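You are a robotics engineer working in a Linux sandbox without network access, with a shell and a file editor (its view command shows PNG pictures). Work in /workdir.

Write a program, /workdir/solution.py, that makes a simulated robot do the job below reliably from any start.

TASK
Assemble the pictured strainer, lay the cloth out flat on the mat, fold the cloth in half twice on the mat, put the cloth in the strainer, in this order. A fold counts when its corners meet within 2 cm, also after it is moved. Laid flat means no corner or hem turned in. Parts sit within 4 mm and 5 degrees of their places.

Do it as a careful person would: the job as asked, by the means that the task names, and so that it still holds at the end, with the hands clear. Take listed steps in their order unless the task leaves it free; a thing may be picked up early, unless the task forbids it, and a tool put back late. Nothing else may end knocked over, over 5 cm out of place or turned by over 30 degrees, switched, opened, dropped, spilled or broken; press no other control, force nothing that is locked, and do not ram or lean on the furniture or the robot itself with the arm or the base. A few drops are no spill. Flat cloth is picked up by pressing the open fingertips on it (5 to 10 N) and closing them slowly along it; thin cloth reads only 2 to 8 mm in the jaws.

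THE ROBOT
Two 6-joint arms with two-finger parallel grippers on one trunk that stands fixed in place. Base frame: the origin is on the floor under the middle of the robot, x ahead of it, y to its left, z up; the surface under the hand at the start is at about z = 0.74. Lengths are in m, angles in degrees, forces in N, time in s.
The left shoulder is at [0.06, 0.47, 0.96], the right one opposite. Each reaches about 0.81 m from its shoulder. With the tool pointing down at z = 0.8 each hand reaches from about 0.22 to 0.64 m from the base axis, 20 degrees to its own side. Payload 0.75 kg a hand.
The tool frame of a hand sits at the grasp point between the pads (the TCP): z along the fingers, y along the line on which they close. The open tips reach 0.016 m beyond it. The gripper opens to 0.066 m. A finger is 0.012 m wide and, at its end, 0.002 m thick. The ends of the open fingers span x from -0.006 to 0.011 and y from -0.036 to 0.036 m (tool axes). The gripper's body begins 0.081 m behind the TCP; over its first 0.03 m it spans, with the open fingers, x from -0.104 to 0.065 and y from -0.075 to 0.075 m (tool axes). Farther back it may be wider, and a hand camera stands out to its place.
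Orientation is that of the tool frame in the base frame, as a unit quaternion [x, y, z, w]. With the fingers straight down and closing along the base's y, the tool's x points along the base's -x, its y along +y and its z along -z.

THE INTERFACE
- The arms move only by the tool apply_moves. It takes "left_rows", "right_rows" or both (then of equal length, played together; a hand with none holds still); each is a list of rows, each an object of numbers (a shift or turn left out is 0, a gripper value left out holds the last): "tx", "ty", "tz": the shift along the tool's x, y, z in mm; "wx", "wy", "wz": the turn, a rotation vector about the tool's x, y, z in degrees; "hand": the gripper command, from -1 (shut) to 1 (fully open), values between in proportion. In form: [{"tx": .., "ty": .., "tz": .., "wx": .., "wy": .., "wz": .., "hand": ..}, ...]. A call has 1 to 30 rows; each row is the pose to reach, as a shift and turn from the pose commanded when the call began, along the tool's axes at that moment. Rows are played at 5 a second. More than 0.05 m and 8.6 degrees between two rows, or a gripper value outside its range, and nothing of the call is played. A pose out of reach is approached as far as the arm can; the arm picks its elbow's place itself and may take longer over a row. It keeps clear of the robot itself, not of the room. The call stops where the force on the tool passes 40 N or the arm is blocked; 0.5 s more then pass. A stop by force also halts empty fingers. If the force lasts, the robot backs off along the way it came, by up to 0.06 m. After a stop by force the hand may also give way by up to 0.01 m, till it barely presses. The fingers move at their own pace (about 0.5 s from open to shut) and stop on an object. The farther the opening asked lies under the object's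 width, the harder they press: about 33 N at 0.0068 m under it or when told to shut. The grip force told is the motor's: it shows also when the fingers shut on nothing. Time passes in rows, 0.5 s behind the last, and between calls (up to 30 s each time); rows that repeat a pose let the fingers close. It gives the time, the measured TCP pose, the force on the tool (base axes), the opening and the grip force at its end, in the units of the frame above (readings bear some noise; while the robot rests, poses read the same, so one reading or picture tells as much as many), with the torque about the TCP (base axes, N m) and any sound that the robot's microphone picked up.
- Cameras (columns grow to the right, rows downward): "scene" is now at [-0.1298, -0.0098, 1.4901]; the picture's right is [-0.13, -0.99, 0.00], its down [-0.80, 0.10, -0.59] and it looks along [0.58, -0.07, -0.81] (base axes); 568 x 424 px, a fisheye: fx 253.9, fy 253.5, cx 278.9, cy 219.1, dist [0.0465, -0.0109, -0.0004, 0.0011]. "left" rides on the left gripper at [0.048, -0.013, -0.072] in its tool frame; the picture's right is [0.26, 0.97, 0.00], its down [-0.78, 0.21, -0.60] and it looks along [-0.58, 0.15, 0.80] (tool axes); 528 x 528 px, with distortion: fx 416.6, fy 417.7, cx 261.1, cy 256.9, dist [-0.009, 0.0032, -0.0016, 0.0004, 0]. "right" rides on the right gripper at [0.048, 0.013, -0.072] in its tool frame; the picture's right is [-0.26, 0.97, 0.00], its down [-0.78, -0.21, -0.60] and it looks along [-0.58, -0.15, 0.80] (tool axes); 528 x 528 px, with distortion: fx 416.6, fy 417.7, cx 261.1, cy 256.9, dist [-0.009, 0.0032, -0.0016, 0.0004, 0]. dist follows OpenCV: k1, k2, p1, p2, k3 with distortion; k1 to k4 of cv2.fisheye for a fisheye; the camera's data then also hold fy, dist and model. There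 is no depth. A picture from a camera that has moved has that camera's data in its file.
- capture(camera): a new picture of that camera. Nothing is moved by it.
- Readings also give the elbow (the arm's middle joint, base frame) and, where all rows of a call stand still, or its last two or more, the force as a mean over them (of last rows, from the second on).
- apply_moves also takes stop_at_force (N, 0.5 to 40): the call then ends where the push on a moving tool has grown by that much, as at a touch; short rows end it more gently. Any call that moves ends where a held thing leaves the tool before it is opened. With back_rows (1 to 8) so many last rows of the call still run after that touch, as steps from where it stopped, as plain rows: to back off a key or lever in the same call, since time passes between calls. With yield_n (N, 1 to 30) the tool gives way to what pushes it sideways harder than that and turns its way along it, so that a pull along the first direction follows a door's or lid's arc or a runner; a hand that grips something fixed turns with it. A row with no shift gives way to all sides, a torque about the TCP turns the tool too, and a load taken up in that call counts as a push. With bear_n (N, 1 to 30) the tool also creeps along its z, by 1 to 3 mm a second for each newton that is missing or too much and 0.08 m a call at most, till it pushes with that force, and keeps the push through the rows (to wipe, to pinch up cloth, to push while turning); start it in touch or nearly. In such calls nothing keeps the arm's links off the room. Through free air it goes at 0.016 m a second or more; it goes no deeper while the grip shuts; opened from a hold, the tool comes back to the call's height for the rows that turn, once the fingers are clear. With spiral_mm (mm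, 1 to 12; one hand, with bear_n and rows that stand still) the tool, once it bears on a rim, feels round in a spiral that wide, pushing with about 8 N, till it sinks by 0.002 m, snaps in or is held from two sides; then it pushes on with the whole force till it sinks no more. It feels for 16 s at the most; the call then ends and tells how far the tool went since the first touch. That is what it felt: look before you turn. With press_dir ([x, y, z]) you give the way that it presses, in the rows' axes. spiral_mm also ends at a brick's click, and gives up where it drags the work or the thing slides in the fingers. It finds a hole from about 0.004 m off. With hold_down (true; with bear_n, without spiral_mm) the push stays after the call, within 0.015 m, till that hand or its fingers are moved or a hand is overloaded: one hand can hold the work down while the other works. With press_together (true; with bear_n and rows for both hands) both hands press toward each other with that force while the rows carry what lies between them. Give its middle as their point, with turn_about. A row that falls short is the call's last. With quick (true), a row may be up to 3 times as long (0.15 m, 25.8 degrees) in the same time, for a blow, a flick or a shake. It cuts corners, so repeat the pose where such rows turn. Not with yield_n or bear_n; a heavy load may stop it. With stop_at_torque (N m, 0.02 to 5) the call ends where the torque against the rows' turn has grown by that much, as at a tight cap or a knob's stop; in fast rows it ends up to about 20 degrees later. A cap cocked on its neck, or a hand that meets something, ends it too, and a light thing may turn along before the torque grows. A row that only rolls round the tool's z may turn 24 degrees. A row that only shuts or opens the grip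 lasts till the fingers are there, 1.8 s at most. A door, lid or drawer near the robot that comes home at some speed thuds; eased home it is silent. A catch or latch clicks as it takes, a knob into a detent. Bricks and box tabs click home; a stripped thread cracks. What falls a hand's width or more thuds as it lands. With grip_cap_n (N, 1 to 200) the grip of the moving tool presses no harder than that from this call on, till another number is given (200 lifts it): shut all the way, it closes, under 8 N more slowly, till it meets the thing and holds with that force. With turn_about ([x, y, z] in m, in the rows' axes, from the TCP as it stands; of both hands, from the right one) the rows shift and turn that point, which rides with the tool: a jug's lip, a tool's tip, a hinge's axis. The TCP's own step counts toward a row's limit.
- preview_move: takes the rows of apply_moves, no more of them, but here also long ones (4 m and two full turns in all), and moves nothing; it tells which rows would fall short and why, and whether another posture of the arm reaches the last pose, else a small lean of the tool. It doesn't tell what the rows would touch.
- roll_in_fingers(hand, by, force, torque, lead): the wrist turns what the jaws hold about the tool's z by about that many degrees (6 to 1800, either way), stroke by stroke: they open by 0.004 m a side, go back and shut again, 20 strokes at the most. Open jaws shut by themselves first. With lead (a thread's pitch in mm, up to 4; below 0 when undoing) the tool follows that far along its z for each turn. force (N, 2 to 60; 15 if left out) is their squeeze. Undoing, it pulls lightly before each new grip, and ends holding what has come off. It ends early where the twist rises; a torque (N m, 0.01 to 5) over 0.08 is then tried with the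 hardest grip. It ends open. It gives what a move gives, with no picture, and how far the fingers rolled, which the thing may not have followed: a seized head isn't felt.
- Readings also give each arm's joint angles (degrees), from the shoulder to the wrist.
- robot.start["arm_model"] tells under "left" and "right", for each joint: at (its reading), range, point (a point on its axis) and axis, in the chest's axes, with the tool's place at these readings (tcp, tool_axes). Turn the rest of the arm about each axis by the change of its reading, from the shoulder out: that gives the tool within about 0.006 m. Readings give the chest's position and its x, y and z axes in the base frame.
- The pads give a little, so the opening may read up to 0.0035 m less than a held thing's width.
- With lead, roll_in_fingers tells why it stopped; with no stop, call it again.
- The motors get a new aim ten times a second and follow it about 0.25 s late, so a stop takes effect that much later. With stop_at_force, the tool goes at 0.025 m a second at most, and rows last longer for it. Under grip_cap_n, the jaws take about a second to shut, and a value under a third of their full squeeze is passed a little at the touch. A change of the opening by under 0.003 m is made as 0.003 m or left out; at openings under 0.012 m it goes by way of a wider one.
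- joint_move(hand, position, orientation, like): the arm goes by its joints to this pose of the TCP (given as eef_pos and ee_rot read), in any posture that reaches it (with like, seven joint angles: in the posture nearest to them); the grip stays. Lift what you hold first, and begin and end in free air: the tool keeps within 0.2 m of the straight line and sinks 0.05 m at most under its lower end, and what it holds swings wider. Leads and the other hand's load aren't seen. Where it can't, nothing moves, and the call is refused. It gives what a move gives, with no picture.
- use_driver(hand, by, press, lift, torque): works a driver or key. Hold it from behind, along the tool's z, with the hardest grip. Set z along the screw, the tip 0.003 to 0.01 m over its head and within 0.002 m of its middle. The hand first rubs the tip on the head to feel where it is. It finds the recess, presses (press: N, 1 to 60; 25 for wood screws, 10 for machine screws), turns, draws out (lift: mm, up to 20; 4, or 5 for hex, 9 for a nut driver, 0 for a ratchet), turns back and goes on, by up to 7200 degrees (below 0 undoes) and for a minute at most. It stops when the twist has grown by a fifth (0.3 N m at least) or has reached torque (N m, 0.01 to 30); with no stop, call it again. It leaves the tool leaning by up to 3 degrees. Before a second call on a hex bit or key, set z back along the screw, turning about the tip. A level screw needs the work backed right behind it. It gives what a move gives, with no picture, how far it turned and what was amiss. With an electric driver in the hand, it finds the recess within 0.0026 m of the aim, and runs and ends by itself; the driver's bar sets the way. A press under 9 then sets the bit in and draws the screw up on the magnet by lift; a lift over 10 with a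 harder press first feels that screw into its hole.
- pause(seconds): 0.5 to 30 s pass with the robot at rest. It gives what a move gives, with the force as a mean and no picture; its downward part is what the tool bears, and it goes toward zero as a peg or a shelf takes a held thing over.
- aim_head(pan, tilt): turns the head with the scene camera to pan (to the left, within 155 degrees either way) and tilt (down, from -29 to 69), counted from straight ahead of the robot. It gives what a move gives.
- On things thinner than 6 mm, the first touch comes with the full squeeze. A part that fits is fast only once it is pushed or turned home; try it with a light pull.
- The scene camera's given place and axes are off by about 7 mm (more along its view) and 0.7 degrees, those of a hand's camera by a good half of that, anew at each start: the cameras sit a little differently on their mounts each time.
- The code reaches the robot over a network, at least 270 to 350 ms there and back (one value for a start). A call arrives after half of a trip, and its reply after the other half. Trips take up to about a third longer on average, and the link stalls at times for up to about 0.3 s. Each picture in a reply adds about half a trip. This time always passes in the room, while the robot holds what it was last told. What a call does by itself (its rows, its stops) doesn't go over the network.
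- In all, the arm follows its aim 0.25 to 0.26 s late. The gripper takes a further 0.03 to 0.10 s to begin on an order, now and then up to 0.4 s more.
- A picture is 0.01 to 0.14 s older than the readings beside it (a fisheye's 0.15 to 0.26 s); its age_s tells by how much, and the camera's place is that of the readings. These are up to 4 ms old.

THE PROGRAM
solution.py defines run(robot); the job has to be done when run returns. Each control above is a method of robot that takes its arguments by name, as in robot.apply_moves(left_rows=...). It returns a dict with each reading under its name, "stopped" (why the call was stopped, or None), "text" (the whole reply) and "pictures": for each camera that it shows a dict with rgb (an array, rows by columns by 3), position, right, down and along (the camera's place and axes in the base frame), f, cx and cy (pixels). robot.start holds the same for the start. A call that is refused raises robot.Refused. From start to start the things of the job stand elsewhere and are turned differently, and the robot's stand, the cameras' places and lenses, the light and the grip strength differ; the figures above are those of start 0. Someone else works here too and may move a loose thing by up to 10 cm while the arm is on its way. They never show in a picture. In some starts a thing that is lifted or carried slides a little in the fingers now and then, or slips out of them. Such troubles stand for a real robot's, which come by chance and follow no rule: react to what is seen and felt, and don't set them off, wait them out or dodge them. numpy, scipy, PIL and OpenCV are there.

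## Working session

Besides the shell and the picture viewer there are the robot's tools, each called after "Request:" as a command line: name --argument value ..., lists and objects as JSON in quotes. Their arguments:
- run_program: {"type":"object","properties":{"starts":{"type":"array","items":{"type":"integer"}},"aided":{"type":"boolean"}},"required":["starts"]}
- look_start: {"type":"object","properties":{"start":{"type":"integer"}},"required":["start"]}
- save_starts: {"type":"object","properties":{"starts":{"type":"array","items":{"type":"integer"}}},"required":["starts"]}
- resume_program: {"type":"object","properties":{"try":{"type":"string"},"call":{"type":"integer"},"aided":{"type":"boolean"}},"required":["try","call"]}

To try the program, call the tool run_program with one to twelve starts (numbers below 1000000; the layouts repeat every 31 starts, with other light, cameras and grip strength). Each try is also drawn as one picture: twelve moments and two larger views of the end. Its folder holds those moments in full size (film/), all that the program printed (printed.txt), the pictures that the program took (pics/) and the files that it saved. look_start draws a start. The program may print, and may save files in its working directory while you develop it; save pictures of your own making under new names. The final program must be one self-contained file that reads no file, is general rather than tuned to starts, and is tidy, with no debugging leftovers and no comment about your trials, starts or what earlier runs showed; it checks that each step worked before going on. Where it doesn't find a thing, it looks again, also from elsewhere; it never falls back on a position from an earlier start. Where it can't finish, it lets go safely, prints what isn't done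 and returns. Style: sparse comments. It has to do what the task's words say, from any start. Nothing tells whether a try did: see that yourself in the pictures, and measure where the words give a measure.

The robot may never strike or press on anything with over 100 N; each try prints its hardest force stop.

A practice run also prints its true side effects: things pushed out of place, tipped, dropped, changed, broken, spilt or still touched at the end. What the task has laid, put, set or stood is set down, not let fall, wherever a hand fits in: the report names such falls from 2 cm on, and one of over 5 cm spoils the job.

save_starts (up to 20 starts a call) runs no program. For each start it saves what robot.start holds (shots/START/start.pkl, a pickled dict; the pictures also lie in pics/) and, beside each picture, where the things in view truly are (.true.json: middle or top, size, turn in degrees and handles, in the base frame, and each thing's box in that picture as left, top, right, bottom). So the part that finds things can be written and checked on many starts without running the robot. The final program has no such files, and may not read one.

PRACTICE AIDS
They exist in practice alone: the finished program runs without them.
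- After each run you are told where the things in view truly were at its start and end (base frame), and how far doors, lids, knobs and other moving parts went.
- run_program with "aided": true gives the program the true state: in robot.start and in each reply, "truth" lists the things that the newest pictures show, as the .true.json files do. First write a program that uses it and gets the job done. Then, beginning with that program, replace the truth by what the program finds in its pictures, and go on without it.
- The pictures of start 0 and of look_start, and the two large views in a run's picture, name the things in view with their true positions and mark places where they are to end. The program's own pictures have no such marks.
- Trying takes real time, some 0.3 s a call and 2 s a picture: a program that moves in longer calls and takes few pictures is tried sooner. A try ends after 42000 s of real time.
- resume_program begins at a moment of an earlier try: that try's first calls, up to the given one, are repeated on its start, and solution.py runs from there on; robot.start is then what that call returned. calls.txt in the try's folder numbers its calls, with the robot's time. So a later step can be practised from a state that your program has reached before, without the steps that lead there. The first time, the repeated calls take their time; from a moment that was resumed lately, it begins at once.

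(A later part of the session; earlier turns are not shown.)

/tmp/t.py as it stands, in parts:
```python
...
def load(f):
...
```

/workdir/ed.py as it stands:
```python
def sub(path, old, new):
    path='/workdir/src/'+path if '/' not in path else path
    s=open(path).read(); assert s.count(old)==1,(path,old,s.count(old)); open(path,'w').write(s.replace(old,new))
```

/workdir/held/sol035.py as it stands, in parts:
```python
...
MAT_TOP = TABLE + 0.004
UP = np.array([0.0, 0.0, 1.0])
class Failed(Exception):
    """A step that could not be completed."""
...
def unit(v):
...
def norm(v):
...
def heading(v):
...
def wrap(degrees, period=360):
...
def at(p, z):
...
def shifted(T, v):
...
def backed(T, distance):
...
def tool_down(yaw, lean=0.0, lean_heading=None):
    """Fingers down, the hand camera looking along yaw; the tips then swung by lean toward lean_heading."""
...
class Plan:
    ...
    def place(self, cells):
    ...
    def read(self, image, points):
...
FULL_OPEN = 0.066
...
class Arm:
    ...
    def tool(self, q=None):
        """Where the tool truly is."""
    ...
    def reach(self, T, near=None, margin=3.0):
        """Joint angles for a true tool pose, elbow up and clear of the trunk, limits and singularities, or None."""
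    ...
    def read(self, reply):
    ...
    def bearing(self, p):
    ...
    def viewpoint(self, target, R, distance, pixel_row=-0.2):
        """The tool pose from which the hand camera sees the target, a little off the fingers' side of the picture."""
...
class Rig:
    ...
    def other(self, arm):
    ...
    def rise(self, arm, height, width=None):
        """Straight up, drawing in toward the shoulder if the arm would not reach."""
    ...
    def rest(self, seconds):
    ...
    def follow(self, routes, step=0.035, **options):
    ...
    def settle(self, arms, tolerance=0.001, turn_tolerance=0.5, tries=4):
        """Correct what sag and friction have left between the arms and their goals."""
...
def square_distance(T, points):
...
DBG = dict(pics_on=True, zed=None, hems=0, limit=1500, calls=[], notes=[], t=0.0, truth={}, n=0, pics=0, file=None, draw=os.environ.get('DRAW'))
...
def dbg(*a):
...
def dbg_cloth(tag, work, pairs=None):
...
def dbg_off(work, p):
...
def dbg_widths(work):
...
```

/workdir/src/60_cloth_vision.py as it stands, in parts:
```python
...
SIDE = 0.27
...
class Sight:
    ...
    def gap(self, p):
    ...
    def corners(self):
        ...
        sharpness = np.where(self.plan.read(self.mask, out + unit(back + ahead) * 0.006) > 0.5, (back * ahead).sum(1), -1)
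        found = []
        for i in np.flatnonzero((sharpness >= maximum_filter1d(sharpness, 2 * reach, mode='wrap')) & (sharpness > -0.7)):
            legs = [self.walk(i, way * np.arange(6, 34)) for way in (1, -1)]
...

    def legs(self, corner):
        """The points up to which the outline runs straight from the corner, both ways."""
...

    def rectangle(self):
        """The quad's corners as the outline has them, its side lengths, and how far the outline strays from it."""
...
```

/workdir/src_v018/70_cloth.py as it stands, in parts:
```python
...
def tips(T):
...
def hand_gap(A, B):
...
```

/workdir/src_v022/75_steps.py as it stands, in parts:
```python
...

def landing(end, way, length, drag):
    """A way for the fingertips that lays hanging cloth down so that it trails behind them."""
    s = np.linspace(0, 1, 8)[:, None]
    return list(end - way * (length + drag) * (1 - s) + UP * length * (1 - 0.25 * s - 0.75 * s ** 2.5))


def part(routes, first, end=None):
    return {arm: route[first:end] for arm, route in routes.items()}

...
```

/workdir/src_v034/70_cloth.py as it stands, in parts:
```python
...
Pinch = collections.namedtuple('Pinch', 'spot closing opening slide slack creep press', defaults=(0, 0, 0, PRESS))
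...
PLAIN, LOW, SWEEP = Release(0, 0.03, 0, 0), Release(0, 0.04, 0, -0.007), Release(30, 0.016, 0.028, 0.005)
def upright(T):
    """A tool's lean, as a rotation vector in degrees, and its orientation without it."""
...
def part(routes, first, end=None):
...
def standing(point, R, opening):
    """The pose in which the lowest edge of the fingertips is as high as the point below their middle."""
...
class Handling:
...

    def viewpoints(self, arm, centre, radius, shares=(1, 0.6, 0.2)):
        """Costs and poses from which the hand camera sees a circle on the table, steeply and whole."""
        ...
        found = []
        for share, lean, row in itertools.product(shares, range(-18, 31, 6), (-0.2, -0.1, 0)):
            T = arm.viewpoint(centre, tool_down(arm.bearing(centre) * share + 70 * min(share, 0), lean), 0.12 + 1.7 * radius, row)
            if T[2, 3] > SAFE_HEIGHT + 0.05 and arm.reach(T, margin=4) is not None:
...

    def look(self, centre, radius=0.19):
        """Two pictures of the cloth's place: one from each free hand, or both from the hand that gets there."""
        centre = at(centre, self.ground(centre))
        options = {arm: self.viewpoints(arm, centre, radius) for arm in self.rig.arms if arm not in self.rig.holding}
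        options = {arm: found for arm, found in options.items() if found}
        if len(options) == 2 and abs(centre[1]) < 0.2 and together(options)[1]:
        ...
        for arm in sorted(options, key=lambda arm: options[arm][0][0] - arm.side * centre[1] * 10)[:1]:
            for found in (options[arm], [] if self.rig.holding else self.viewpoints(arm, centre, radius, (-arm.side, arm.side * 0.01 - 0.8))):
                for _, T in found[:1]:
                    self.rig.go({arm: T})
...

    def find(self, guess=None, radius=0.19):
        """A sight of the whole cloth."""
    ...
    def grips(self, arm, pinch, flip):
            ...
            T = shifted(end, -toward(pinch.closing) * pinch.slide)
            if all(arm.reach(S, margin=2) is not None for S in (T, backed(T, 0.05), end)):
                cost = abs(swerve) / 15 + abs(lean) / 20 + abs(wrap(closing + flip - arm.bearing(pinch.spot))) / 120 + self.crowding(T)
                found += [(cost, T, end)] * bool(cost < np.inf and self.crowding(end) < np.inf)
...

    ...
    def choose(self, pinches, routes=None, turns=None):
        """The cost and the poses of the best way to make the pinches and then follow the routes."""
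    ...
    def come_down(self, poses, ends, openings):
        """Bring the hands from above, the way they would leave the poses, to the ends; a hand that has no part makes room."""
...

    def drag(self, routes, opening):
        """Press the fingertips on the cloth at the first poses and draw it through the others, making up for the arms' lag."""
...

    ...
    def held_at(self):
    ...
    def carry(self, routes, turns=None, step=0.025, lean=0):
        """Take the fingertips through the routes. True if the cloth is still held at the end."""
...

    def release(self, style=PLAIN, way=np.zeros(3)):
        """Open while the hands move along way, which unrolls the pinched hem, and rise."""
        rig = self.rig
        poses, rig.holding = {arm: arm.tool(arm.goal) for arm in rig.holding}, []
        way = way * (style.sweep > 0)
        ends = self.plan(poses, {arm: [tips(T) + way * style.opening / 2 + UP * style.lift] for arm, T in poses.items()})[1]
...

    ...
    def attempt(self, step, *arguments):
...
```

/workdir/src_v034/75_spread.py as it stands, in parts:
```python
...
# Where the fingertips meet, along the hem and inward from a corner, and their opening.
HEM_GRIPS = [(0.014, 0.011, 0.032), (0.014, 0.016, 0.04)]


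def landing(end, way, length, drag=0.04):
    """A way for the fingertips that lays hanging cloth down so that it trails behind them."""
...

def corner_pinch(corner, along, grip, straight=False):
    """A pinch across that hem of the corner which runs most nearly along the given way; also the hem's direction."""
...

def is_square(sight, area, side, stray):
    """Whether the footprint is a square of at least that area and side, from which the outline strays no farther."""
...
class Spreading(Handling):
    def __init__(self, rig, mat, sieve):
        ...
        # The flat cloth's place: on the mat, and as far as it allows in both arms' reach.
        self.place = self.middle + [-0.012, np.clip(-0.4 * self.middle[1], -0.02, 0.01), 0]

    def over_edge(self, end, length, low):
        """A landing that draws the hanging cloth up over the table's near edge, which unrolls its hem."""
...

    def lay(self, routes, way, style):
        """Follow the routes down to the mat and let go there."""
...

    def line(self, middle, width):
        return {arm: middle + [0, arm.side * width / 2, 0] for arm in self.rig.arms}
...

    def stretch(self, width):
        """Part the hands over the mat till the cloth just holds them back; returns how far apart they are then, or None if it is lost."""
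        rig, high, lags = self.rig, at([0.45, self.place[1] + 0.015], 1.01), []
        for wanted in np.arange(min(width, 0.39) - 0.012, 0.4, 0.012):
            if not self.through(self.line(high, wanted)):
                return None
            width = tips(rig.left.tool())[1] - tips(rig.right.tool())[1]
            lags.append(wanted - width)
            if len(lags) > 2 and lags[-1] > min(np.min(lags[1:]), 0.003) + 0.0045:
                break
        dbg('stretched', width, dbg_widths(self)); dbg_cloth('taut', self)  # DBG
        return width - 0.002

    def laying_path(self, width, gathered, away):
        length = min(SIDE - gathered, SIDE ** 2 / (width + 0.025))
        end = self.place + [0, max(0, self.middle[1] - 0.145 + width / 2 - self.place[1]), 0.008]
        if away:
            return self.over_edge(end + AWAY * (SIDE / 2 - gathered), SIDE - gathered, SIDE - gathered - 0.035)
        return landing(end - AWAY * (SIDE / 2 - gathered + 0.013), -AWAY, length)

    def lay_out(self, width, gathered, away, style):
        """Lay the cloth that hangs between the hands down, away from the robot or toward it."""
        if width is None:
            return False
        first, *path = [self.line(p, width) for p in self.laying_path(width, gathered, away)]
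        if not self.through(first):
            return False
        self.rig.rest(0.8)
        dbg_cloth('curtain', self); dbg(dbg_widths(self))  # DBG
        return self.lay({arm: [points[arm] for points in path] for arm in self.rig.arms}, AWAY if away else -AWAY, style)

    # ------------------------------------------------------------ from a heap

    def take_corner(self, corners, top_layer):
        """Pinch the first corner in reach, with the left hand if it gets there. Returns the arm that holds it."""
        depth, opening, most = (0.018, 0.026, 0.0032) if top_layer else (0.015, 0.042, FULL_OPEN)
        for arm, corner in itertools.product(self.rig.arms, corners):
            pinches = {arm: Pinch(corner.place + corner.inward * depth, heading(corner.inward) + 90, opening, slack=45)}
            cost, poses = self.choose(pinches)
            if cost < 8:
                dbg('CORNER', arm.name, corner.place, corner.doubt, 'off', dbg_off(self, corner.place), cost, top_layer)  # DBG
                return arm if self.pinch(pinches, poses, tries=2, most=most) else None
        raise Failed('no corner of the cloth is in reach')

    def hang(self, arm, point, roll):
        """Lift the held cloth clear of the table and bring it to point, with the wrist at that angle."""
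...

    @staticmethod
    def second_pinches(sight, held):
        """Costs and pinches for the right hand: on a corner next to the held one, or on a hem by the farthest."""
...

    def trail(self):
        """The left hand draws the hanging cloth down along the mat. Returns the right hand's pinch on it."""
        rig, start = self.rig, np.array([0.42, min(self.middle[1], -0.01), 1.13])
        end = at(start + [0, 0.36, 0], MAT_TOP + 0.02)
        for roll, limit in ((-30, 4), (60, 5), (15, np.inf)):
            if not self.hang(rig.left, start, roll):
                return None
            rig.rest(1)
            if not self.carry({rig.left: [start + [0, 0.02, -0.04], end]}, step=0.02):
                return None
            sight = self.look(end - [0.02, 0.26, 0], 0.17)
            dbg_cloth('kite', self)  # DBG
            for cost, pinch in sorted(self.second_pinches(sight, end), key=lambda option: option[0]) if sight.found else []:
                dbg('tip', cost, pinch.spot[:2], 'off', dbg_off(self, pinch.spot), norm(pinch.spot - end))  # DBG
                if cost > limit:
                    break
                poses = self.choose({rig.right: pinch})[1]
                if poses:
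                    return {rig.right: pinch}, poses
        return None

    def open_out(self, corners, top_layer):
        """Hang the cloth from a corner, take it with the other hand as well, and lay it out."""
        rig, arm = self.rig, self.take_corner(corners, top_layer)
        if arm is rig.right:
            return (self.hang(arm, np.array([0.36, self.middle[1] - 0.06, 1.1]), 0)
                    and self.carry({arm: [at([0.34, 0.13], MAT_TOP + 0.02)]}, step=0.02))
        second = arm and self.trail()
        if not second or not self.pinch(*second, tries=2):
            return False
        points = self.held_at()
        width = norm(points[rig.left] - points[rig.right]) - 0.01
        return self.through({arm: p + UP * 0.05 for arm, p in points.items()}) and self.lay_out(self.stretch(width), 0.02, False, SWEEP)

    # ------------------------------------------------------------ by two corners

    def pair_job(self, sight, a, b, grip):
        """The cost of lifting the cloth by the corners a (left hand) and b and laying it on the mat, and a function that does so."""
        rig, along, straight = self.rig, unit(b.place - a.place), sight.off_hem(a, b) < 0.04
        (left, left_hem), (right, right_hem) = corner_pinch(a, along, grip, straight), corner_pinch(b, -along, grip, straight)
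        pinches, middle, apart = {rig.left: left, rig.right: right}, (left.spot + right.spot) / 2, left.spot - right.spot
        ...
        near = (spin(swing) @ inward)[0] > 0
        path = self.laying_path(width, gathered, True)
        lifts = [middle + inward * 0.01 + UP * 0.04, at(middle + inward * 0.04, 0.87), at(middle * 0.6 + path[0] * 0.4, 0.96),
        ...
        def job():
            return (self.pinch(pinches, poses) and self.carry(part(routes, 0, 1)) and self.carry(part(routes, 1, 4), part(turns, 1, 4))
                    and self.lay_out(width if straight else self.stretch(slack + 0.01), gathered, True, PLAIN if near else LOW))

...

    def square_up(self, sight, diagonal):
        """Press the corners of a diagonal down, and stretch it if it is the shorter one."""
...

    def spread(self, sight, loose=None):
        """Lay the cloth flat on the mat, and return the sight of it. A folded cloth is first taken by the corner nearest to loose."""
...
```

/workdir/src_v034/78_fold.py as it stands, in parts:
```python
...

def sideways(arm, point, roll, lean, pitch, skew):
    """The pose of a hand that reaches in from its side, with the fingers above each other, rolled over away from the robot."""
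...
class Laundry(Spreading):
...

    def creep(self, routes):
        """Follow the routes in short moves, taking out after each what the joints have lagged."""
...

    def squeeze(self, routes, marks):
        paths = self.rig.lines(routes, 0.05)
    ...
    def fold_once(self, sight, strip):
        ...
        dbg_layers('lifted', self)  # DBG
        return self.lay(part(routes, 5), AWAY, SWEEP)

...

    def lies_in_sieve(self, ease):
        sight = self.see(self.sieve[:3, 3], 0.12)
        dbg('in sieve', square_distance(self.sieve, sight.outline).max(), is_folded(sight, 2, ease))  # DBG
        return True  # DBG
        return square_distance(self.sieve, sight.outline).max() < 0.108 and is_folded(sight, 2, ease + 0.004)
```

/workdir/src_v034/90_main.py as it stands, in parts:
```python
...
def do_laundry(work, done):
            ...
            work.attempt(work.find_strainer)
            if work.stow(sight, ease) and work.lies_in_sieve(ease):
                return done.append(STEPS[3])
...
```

```bash
cd /workdir && python3 - <<'EOF'
from ed import sub
# ---- looking
sub('70_cloth.py','''    def viewpoints(self, arm, centre, radius, shares=(1, 0.6, 0.2)):''','''    def viewpoints(self, arm, centre, radius, yaws):''')
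sub('70_cloth.py','''        for share, lean, row in itertools.product(shares, range(-18, 31, 6), (-0.2, -0.1, 0)):
            T = arm.viewpoint(centre, tool_down(arm.bearing(centre) * share + 70 * min(share, 0), lean), 0.12 + 1.7 * radius, row)''',
'''        for yaw, lean, row in itertools.product(yaws, range(-18, 31, 6), (-0.2, -0.1, 0)):
            T = arm.viewpoint(centre, tool_down(yaw, lean), 0.12 + 1.7 * radius, row)''')
sub('70_cloth.py','''        options = {arm: self.viewpoints(arm, centre, radius) for arm in self.rig.arms if arm not in self.rig.holding}
''','''        options = {arm: self.viewpoints(arm, centre, radius, arm.bearing(centre) * np.array([1, 0.6, 0.2]))
                   for arm in self.rig.arms if arm not in self.rig.holding}
''')
sub('70_cloth.py','''            for found in (options[arm], [] if self.rig.holding else self.viewpoints(arm, centre, radius, (-arm.side, arm.side * 0.01 - 0.8))):
''','''            turned = [] if self.rig.holding else -arm.side * np.array([55, 43])
            for found in (options[arm], self.viewpoints(arm, centre, radius, turned)):
''')
# ---- a free hand keeps off the one that holds
sub('70_cloth.py','''        found = []
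        for swerve, lean in''','''        found, others = [], [other.tool(other.goal) for other in self.rig.holding]
        for swerve, lean in''')
sub('70_cloth.py','''            if all(arm.reach(S, margin=2) is not None for S in (T, backed(T, 0.05), end)):
''','''            if all(arm.reach(S, margin=2) is not None for S in (T, backed(T, 0.05), end)) and all(hand_gap(T, S) > 0.015 for S in others):
''')
sub('70_cloth.py','''    def release(self, style=PLAIN, way=np.zeros(3)):
        """Open while the hands move along way, which unrolls the pinched hem, and rise."""
        rig = self.rig
        poses, rig.holding = {arm: arm.tool(arm.goal) for arm in rig.holding}, []
''','''    def release(self, style=PLAIN, way=np.zeros(3), keep=()):
        """Open while the hands move along way, which unrolls the pinched hem, and rise. The arms in keep hold on."""
        rig = self.rig
        poses, rig.holding = {arm: arm.tool(arm.goal) for arm in rig.holding if arm not in keep}, list(keep)
''')
# creep moves to Handling
s=open('src/78_fold.py').read(); a=s.index('    def creep('); b=s.index('    def squeeze('); creep=s[a:b]; open('src/78_fold.py','w').write(s[:a]+s[b:])
sub('70_cloth.py','''    def drag(self''',creep+'''    def drag(self''')
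# ---- vision
sub('60_cloth_vision.py','''    def rectangle(self):''','''    def faults(self):
        """How far each of the quad's corners seems to be turned in."""
        quad = self.quad()
        short = np.maximum(SIDE - norm(quad - np.roll(quad, -1, 0)), 0)
        doubts = [min(self.corners, key=lambda corner: norm(corner.place - p)).doubt for p in quad]
        return np.array([self.gap(p) for p in quad]) + np.maximum(short, np.roll(short, 1)) / 2 + 0.003 * np.array(doubts)

    def rectangle(self):''')
sub('78_fold.py','''        dbg('in sieve', square_distance(self.sieve, sight.outline).max(), is_folded(sight, 2, ease))  # DBG
        return True  # DBG
        return square_distance(self.sieve, sight.outline).max() < 0.108 and is_folded(sight, 2, ease + 0.004)''','''        dbg('in sieve', square_distance(self.sieve, sight.outline).max(), sight.area, is_folded(sight, 2, 0))  # DBG
        return square_distance(self.sieve, sight.outline).max() < 0.108 and 0.19 < sight.area < 0.34''')
sub('78_fold.py','def lies_in_sieve(self, ease):','def lies_in_sieve(self):')
sub('90_main.py','work.lies_in_sieve(ease)','work.lies_in_sieve()')
EOF
python3 - <<'EOF'
s=open('/workdir/src/75_spread.py').read()
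def cut(a,b,new):
    global s
    i=s.index(a); j=s.index(b,i) if b else len(s); s=s[:i]+new+s[j:]
cut('def landing(','def corner_pinch(','')
cut('    def lay(self','    def line(','''    def lay(self, routes, style, keep=()):
        """Follow the routes away from the robot and down to the mat, and let go there."""
        if not self.carry(routes, step=0.018, lean=np.cross(-AWAY, UP) * style.lean):
            return False
        self.release(style, AWAY, keep)
        return True

''')
cut('    def stretch(','    # ------------------------------------------------------------ from a heap','''    def stretch(self, width):
        """Part the hands over the mat till the cloth just holds them back; returns how far apart they are then, or None if it is lost."""
        rig, lags = self.rig, []
        for wanted in np.arange(min(width, 0.39) - 0.012, 0.4, 0.012):
            if not self.through(self.line(self.aloft, wanted)):
                return None
            width = tips(rig.left.tool())[1] - tips(rig.right.tool())[1]
            lags.append(wanted - width)
            if len(lags) > 2 and lags[-1] > min(np.min(lags[1:]), 0.003) + 0.0045:
                break
        dbg('stretched', width, dbg_widths(self)); dbg_cloth('taut', self)  # DBG
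        return width - 0.002

    def laying_path(self, width, gathered):
        length = min(SIDE - gathered, SIDE ** 2 / (width + 0.025))
        end = self.place + [length - SIDE / 2, max(0, self.middle[1] - 0.145 + width / 2 - self.place[1]), 0.008]
        return self.over_edge(end, length, length - 0.035)

    def lay_out(self, width, gathered, style, keep=()):
        """Lay the cloth that hangs between the hands down."""
        if width is None:
            return False
        first, *path = [self.line(p, width) for p in self.laying_path(width, gathered)]
        if not self.through(first):
            return False
        self.rig.rest(0.8)
        dbg_cloth('curtain', self); dbg(dbg_widths(self))  # DBG
        return self.lay({arm: [points[arm] for points in path] for arm in self.rig.arms}, style, keep)

''')
cut('    def take_corner(','    def hang(','''    def take_corner(self, corners, top_layer):
        """Pinch the first corner in reach, with the left hand if it gets there. Returns the arm that holds it."""
        for arm, corner in itertools.product(self.rig.arms, corners):
            pinches = {arm: tip_pinch(corner, top_layer)}
            cost, poses = self.choose(pinches)
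            if cost < 8:
                dbg('CORNER', arm.name, corner.place, corner.doubt, 'off', dbg_off(self, corner.place), cost, top_layer)  # DBG
                return arm if self.pinch(pinches, poses, tries=2, most=ONE_LAYER if top_layer else FULL_OPEN) else None
        raise Failed('no corner of the cloth is in reach')

''')
cut('    @staticmethod\n    def second_pinches(','    # ------------------------------------------------------------ by two corners','''    def trail(self):
        """The left hand hangs the cloth over the mat and draws it down along it. Returns the sight of it."""
        rig, start = self.rig, np.array([0.42, min(self.middle[1], -0.01), 1.13])
        if self.hang(rig.left, start, -30):
            rig.rest(1)
            if self.carry({rig.left: [start + [0, 0.02, -0.04], at(start + [0, 0.36, 0], MAT_TOP + 0.02)]}, step=0.02):
                return self.look(start + [-0.02, 0.1, 0], 0.17)

    def take_second(self, sight, doubled):
        """The right hand pinches the likeliest of the second pinches that it reaches."""
        rig = self.rig
        dbg_cloth('kite', self); dbg('area', sight.area)  # DBG
        for cost, pinch in sorted(second_pinches(sight, self.held_at()[rig.left], doubled), key=lambda option: option[0]):
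            dbg('tip', cost, pinch.spot[:2], 'off', dbg_off(self, pinch.spot), norm(pinch.spot - self.held_at()[rig.left]))  # DBG
            poses = self.choose({rig.right: pinch})[1]
            if poses:
                return self.pinch({rig.right: pinch}, poses, tries=2 + doubled, most=ONE_LAYER if doubled else FULL_OPEN)
        return False

    def take_up(self):
        """Lift the cloth with both hands and stretch it in front of the robot; returns how far apart they are, or None."""
        points = self.held_at()
        apart = points[self.rig.left] - points[self.rig.right]
        width = min(norm(apart) - 0.01, 0.39)
        routes = {arm: [points[arm] + UP * 0.05, p] for arm, p in self.line(self.aloft, width - 0.012).items()}
        return self.stretch(width + 0.012) if self.carry(routes, dict.fromkeys(routes, [0, wrap(90 - heading(apart))])) else None

    def open_out(self, corners, top_layer):
        """Hang the cloth from a corner, take it with the other hand as well, and lay it out.

        While it comes down doubled, the left hand holds on and the right one changes to a corner next to the held one.
        """
        rig, arm = self.rig, self.take_corner(corners, top_layer)
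        if arm is rig.right:
            return (self.hang(arm, np.array([0.36, self.middle[1] - 0.06, 1.1]), 0)
                    and self.carry({arm: [at([0.34, 0.13], MAT_TOP + 0.02)]}, step=0.02))
        sight = arm and self.trail()
        for doubled in (False, True, True):
            if not (sight and sight.found and self.take_second(sight, doubled) and self.lay_out(self.take_up(), 0.02, LOW, [rig.left])):
                return False
            sight = self.look(self.place - AWAY * 0.02, 0.17)
            if sight.area > 0.7:
                break
        self.release(LOW)
        return True

''')
s=s.replace("path = self.laying_path(width, gathered, True)","path = self.laying_path(width, gathered)").replace("gathered, True, PLAIN if near else LOW","gathered, PLAIN if near else LOW")
cut('def is_square(','def is_square(','''def tip_pinch(corner, top_layer):
    """A pinch across the corner's tip; a narrow one takes only the top layer."""
    depth, opening = (0.02, 0.026) if top_layer else (0.015, 0.042)
    return Pinch(corner.place + corner.inward * depth, heading(corner.inward) + 90, opening, slack=45)


def second_pinches(sight, held, doubled):
    """Costs and pinches on a corner next to the held one or, unless the cloth lies doubled, on a hem by the farthest."""
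    farthest = norm(sight.outline - held).max()
    for corner in sight.corners:
        distance = norm(corner.place - held)
        if doubled:
            if 0.17 < distance < 0.29:
                yield corner.doubt, tip_pinch(corner, True)
        elif distance > max(farthest - 0.015, SIDE):
            for hem in sight.legs(corner):
                length = min(norm(hem - corner.place), 0.11)
                spot = corner.place + unit(hem - corner.place) * max(length - 0.02, 0.02)
                inward = sight.inward(spot, 0.015)
                yield (corner.doubt + abs(corner.angle - 90) / 30 + 3 - 30 * length,
                       Pinch(spot + inward * 0.011, heading(inward), 0.032, slack=30, creep=0.006))
        elif distance > 0.19:
            yield 2 * corner.doubt - 1, corner_pinch(corner, unit(held - corner.place), HEM_GRIPS[0])[0]


''')
s=s.replace('''(0.014, 0.016, 0.04)]
''','''(0.014, 0.016, 0.04)]
ONE_LAYER = 0.0033
''').replace('''-0.02, 0.01), 0]
''','''-0.02, 0.01), 0]
        self.aloft = at([0.45, self.place[1] + 0.015], 1.01)
''')
cut('    def square_up(','    def square_up(','''    def brush(self, sight, corner):
        """Hold the cloth down with one hand, and with the other stroke outward over a corner, just clear of the flat cloth."""
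        rig, quad = self.rig, sight.quad()
        outward = unit(quad[corner] - quad.mean(0))
        arm, pin = rig.arms if outward[1] > 0 else rig.arms[::-1]
        poses = self.choose({arm: Pinch(quad[corner] + outward * 0.02, heading(outward), 0, STROKE, slack=45),
                             pin: Pinch(quad.mean(0) - outward * 0.06, heading(outward), 0, slack=90)})[1]
        if not poses:
            raise Failed('the hands do not reach the cloth\\'s corners')
        poses = {hand: standing(at(tips(poses[hand]), MAT_TOP + z), poses[hand][:3, :3], 0.004) for hand, z in ((arm, BRUSH[0]), (pin, 0.002))}
        dbg('brush', corner, arm.name, [int(norm(upright(T)[0])) for T in poses.values()], BRUSH[0])  # DBG
        done = self.come_down(poses, {hand: shifted(T, UP * 0.012) for hand, T in poses.items()}, 0.0)
        rig.settle(rig.arms, 0.002, 1, 2)
        done = (done and rig.follow({hand: [T] for hand, T in poses.items()}, 0.006, forces={pin: -4 * UP})
                and self.creep({arm: [shifted(poses[arm], outward * STROKE)]}))
        self.withdraw(rig.arms)
        return done

''')
s=s.replace('''ONE_LAYER = 0.0033
''','''ONE_LAYER = 0.0033
STROKE = 0.085
BRUSH = [0.0045]
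''')
cut('    def spread(',None,'''    def neaten(self, sight):
        """Stroke the turned-in corners of a cloth that lies nearly flat open, each once. Returns the new sight."""
        left = np.ones(4)
        while sight.area > 0.85 and (sight.faults() * left).max() > 0.016:
            corner = np.argmax(sight.faults() * left)
            dbg('faults', np.round(sight.faults() * 1000))  # DBG
            left[corner] = 0
            self.attempt(self.brush, sight, corner)
            sight = self.find(sight.middle)
            dbg_cloth('BRUSHED', self); dbg('area', sight.area)  # DBG
        return sight

    def spread(self, sight, loose=None):
        """Lay the cloth flat on the mat, and return the sight of it. A folded cloth is first taken by the corner nearest to loose."""
        pair_tries = fruitless = truings = 0
        for _ in range(24):
            dbg_cloth('STATE', self); dbg('area', sight.area)  # DBG
            sight = self.neaten(sight)
            if is_square(sight, 0.99, 0.25, 0.019):
                sight, ease, truings = self.true_up(sight), min(truings, 3) / 3, truings + 1
                if is_square(sight, 1.02 - 0.025 * ease, 0.262 - 0.006 * ease, 0.012 + 0.002 * ease) and self.on_mat(sight):
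                    return sight
            pairs = [pair for pair in sight.pairs() if pair[0] < (9 if sight.area > 0.7 else 7)][:3]
            if loose is None and pairs and sight.area > 0.33 and abs(sight.middle[1]) < 0.25 and pair_tries < (8 if sight.area > 0.7 else 2):
                done = self.attempt(self.lay_by_corners, sight, pairs, HEM_GRIPS[pair_tries // 2 % 2])
                pair_tries += 1 if done else 2
            else:
                skip = fruitless % max(1, min(3, len(sight.corners)))
                corners = sight.corners[skip:] + sight.corners[:skip] if loose is None else sorted(sight.corners, key=lambda c: norm(c.place - loose))
                done = self.attempt(self.open_out, corners, loose is not None)
                pair_tries, fruitless, loose = 0, fruitless + 1, None
            sight = self.find(self.place if done else sight.middle)
            fruitless *= sight.area < 0.62
        raise Failed('the cloth could not be laid flat')
''')
open('/workdir/src/75_spread.py','w').write(s)
from ed import sub
sub('78_fold.py','''def sideways(''','''def landing(end, way, length, drag):
    """A way for the fingertips that lays hanging cloth down so that it trails behind them."""
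    s = np.linspace(0, 1, 8)[:, None]
    path = end - way * (length + drag) * (1 - s) + UP * (length - 0.004) * (1 - 0.25 * s - 0.75 * s ** 2.5)
    return [path[0] + UP * 0.03, *path]


def sideways(''')
sub('78_fold.py','return self.lay(part(routes, 5), AWAY, SWEEP)','return self.lay(part(routes, 5), SWEEP)')
EOF
cat dry3.py
```

```text
"""dry3.py [steps]: plans every cloth step kinematically on made-up outlines, for each place of the mat"""
import sys,os,pickle,time,numpy as np,cv2,replay,traceback
os.environ['DBGLOG']='/tmp/dbg.txt'
m=replay.module(); rows=[0]; worst={}
def play(rig,paths,widths=None,forces=None,**o):
    for i in range(len(next(iter(paths.values())))):
        for arm,p in paths.items():
            worst['jump']=max(worst.get('jump',0),np.abs(p[i]-arm.goal).max()); arm.goal=arm.q=arm.aim=p[i]; arm.width=0.0035
        g=m.arm_gap({a:a.q for a in rig.arms}); worst['gap']=min(worst.get('gap',1),g)
        if g<0.003: worst[traceback.extract_stack()[-3].name+str(traceback.extract_stack()[-3].lineno)]=g
    rows[0]+=len(p); return True
def sync(rig,arm,q): arm.goal=arm.q=arm.aim=q; arm.lost=False
def stretch(w,width):
    w.through(w.line(m.at([0.45,w.place[1]+.015],1.01),TAUT[0])); return TAUT[0]
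TAUT=[0.33]; m.Laundry.stretch=stretch; m.DBG['draw']=None
m.Rig.play=play; m.Rig.sync=sync; m.Rig.rest=lambda *a:None; m.Rig.settle=lambda *a:True; m.Rig.look=lambda rig,arm=None:None; m.last_force=lambda a:0
Real=m.Sight
def made(poly):
    s=Real.__new__(Real); poly=np.array(poly,float); s.plan=plan=m.Plan(m.at(poly.mean(0),m.MAT_TOP+0.001),0.3,0.3,0.001)
    mask=np.zeros(plan.shape,np.uint8); cv2.fillPoly(mask,[np.int32(np.round(plan.cell(poly)[:,::-1]))],1); s.mask=mask>0
    s.outline=plan.place(cv2.findContours(mask,0,1)[0][0][:,0,::-1]); s.points=plan.points[s.mask]; s.maps=[]
    s.area=s.mask.sum()*1e-6/m.SIDE**2; s.found=s.whole=True; s.middle=s.points.mean(0); s.shading=lambda p:0.02; s.unlike_corner=lambda *a:0.5; s.seen=np.ones(plan.shape,np.uint8); return s
def setup(my):
    st=pickle.load(open('state/6.pkl','rb'))[1]; rig=m.Rig.__new__(m.Rig); rig.stopped=None; rig.holding=[]; rig.robot=type('R',(),dict(Refused=KeyError))
    rig.left,rig.right=rig.arms=m.Arm.__new__(m.Arm),m.Arm.__new__(m.Arm)
    for arm,name in zip(rig.arms,('left','right')):
        arm.lens=(np.array([417.,417.]),np.array([261.,257.])); arm.__dict__.update(st['arms'][name])
    d=np.array([0,my-st['mat'][1,3],0]); return m.Laundry(rig,m.shifted(st['mat'],d),m.shifted(st['sieve'],d))
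def rect(c,hx,hy,a=0): return [(c+m.spin(a)@[x,y,0])[:2] for x,y in ((-hx,hy),(-hx,-hy),(hx,-hy),(hx,hy))]
```

```bash
cd /workdir && python3 - <<'EOF'
from ed import sub
sub('75_spread.py','self.stretch(width + 0.012) if','self.stretch(width) if')
EOF
cat > an57.py <<'EOF'
import pickle,numpy as np
D=sum((pickle.load(open(f'set/flat_{k}.pkl','rb')) for k in 'ab'),[])
n=lambda v:np.linalg.norm(v,axis=-1); R={}; both=[]
for e in D:
    rc,sides,stray=e['rect']
    if e['area']<1.0 or sides.min()<0.258 or stray>0.013: continue
    q,t=e['quad'],e['true']
    for a,b in((0,3),(1,2)):
        u=(q[b]-q[a])/n(q[b]-q[a]); z=t[[a,b],2]-0.744; L=(t[b]-t[a])@u
        if z.max()<0.004: both.append(L)
        H=0.1362
        if z.max()<0.005: mid=(t[a]+t[b])@u/2
        elif z[0]<0.005: mid=t[a]@u+H
        elif z[1]<0.005: mid=t[b]@u-H
        else: continue
        h=0.138; kind='flat' if z.max()<0.005 else 'far up' if z[0]<0.005 else 'near up'
        wa,wb=np.array([e['shade'][a],e['shade'][b]])**-2.
        for name,v in dict(rect=(rc[a]+rc[b])@u/2,quad=(q[a]+q[b])@u/2,near=rc[a]@u+h,nearq=q[a]@u+h,minr=min(rc[a]@u+h,rc[b]@u-h),minq=min(q[a]@u+h,q[b]@u-h),
            clipq=q[a]@u+min((q[b]-q[a])@u/2,h),clipr=rc[a]@u+min((rc[b]-rc[a])@u/2,h),shade=((q[a]@u+h)*wa+(q[b]@u-h)*wb)/(wa+wb)).items():
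            R.setdefault(name,[]).append((kind,(v-mid)*1000))
print('flat sides',np.percentile(both,[5,50,95]),len(both))
for name,v in R.items():
    print(name,[(k,len(x),round(np.mean(x),1),round(np.std(x),1),round(np.abs(x).max(),1)) for k in('flat','far up','near up') for x in [[e for kk,e in v if kk==k]] if x].__repr__().replace('np.float64',''))
EOF
python3 an57.py
```

```text
flat sides [0.26113474 0.27217203 0.27643477] 60
rect [('flat', 69, (1.5), (1.7), (9.2)), ('far up', 79, (1.8), (2.6), (9.1)), ('near up', 38, (3.2), (5.3), (22.6))]
quad [('flat', 69, (1.0), (2.7), (9.1)), ('far up', 79, (0.3), (2.8), (7.7)), ('near up', 38, (1.5), (4.9), (17.8))]
near [('flat', 69, (2.4), (3.0), (11.9)), ('far up', 79, (1.8), (1.1), (7.3)), ('near up', 38, (4.8), (6.3), (24.1))]
nearq [('flat', 69, (1.9), (2.8), (11.4)), ('far up', 79, (0.8), (2.3), (6.9)), ('near up', 38, (2.5), (5.6), (18.8))]
minr [('flat', 69, (-1.1), (3.0), (12.7)), ('far up', 79, (-0.3), (3.5), (17.6)), ('near up', 38, (0.8), (5.2), (21.0))]
minq [('flat', 69, (-0.5), (3.4), (12.7)), ('far up', 79, (-1.3), (3.4), (13.6)), ('near up', 38, (0.0), (4.8), (16.7))]
clipq [('flat', 69, (0.7), (2.6), (9.1)), ('far up', 79, (-0.3), (2.5), (7.7)), ('near up', 38, (1.3), (5.0), (17.8))]
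clipr [('flat', 69, (0.7), (1.7), (7.4)), ('far up', 79, (0.7), (1.8), (6.5)), ('near up', 38, (2.8), (5.4), (22.6))]
shade [('flat', 69, (1.4), (2.6), (10.1)), ('far up', 79, (0.4), (2.4), (6.3)), ('near up', 38, (1.5), (4.9), (18.3))]
```

```bash
cd /workdir && ls && wc -l src/*.py && cat build.py && ls exp runs 2>/dev/null | head -80
```

```text
an1.py
an10.py
an11.py
an12.py
an13.py
an14.py
an15.py
an16.py
an17.py
an18.py
an19.py
an2.py
an20.py
an21.py
an22.py
an23.py
an24.py
an25.py
an26.py
an27.py
an28.py
an29.py
an3.py
an30.py
an31.py
an32.py
an4.py
an40.py
an41.py
an42.py
an43.py
an44.py
an45.py
an46.py
an47.py
an48.py
an49.py
an5.py
an50.py
an51.py
an52.py
an53.py
an54.py
an55.py
an56.py
an57.py
an6.py
an7.py
an8.py
an9.py
ba.py
build.py
calls.py
cv1.py
draw
dry.py
dry2.py
dry3.py
dry4.py
dry5.py
dry6.py
dry7.py
dry8.py
dry9.py
ds.py
ds2.py
ed.py
exp
fit1.py
fit2.py
geo.py
held
kin.py
lint.py
mkset.py
mont.py
pics
pp.py
pv.py
replay.py
rr.sh
runs
set
shots
show_truth.py
snap.py
solution.py
sp.py
src
src_v008
src_v009
src_v018
src_v019
src_v020
src_v022
src_v023
src_v024
src_v025
src_v026
src_v033
src_v034
start0
state
sumr.py
sv.py
t1.py
t10.py
t2.py
t3.py
t4.py
t5.py
t6.py
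t7.py
t8.py
t9.py
t_rails.py
v
x_base.py
zc.py
   212 src/10_core.py
   143 src/15_shapes.py
   378 src/20_arm.py
   138 src/30_calibration.py
   132 src/40_parts.py
   367 src/50_assembly.py
   186 src/60_cloth_vision.py
   351 src/70_cloth.py
   314 src/75_spread.py
   316 src/78_fold.py
   253 src/85_dbg.py
    39 src/90_main.py
  2829 total
"""build.py MAIN [final | RUN:CALL...]: concatenates src/ with the given main into solution.py; starts embed stored calibrations"""
import sys,glob,re,pickle,zlib,base64
main=sys.argv[1]; final=sys.argv[2:]==['final']
parts=[f for f in sorted(glob.glob('/workdir/src/[0-8]*.py')) if not(final and 'dbg' in f)]+main.split('+')
s=''.join(open(f).read() for f in parts)
if final: s=''.join(l for l in s.splitlines(True) if not l.rstrip().endswith('# DBG')); s=re.sub(r'\n{4,}','\n\n\n',s).rstrip()+'\n'
else:
    states={}
    for spec in sys.argv[2:]:
        if spec=='fresh':
            for g in glob.glob('/workdir/state/*.pkl'):
                st=pickle.load(open(g,'rb'))[1]; states[-1-st['start']]=dict(st,truth={'mat':st['truth']['mat']})
            continue
        run,call=spec.split(':'); t=[float(l.split()[1]) for l in open(f'/workdir/runs/{run}/calls.txt') if l.split()[0]==call][0]
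        states[t]=pickle.load(open(f"/workdir/state/{re.search(r'start([0-9]+)',run)[1]}.pkl",'rb'))[1]
    s+='\n\nrun = recorded(run)\nSTATES = '+repr(base64.b64encode(zlib.compress(pickle.dumps(states))).decode())+'\n'
open('/workdir/solution.py','w').write(s); compile(s,'solution.py','exec')
exp:
common.py
e1.py
e10.py
e11.py
e12.py
e13.py
e2.py
e3.py
e4.py
e5.py
e6.py
e7.py
e8.py
e9.py
edge.py
mat.py
mat_032.py
mat_033.py
p1.py
r1.py
r2.py
r3.py
r4.py
two.py
zed.py

runs:
002_start0
003_start0
004_start1
004_start2
004_start3
004_start5
005_start0
005_start1
005_start4
006_start0
006_start4
007_start0
007_start1
007_start4
007_start9
008_start0
008_start1
008_start10
008_start11
008_start2
008_start3
008_start4
008_start5
008_start6
008_start7
008_start8
008_start9
009_start0
009_start1
009_start10
009_start11
009_start2
009_start3
009_start4
009_start5
009_start6
009_start7
009_start8
009_start9
010_start6
011_start4
012_start6
013_start6
014_start4
015_start6
016_start4
017_start0
017_start1
017_start10
017_start11
017_start2
017_start3
```

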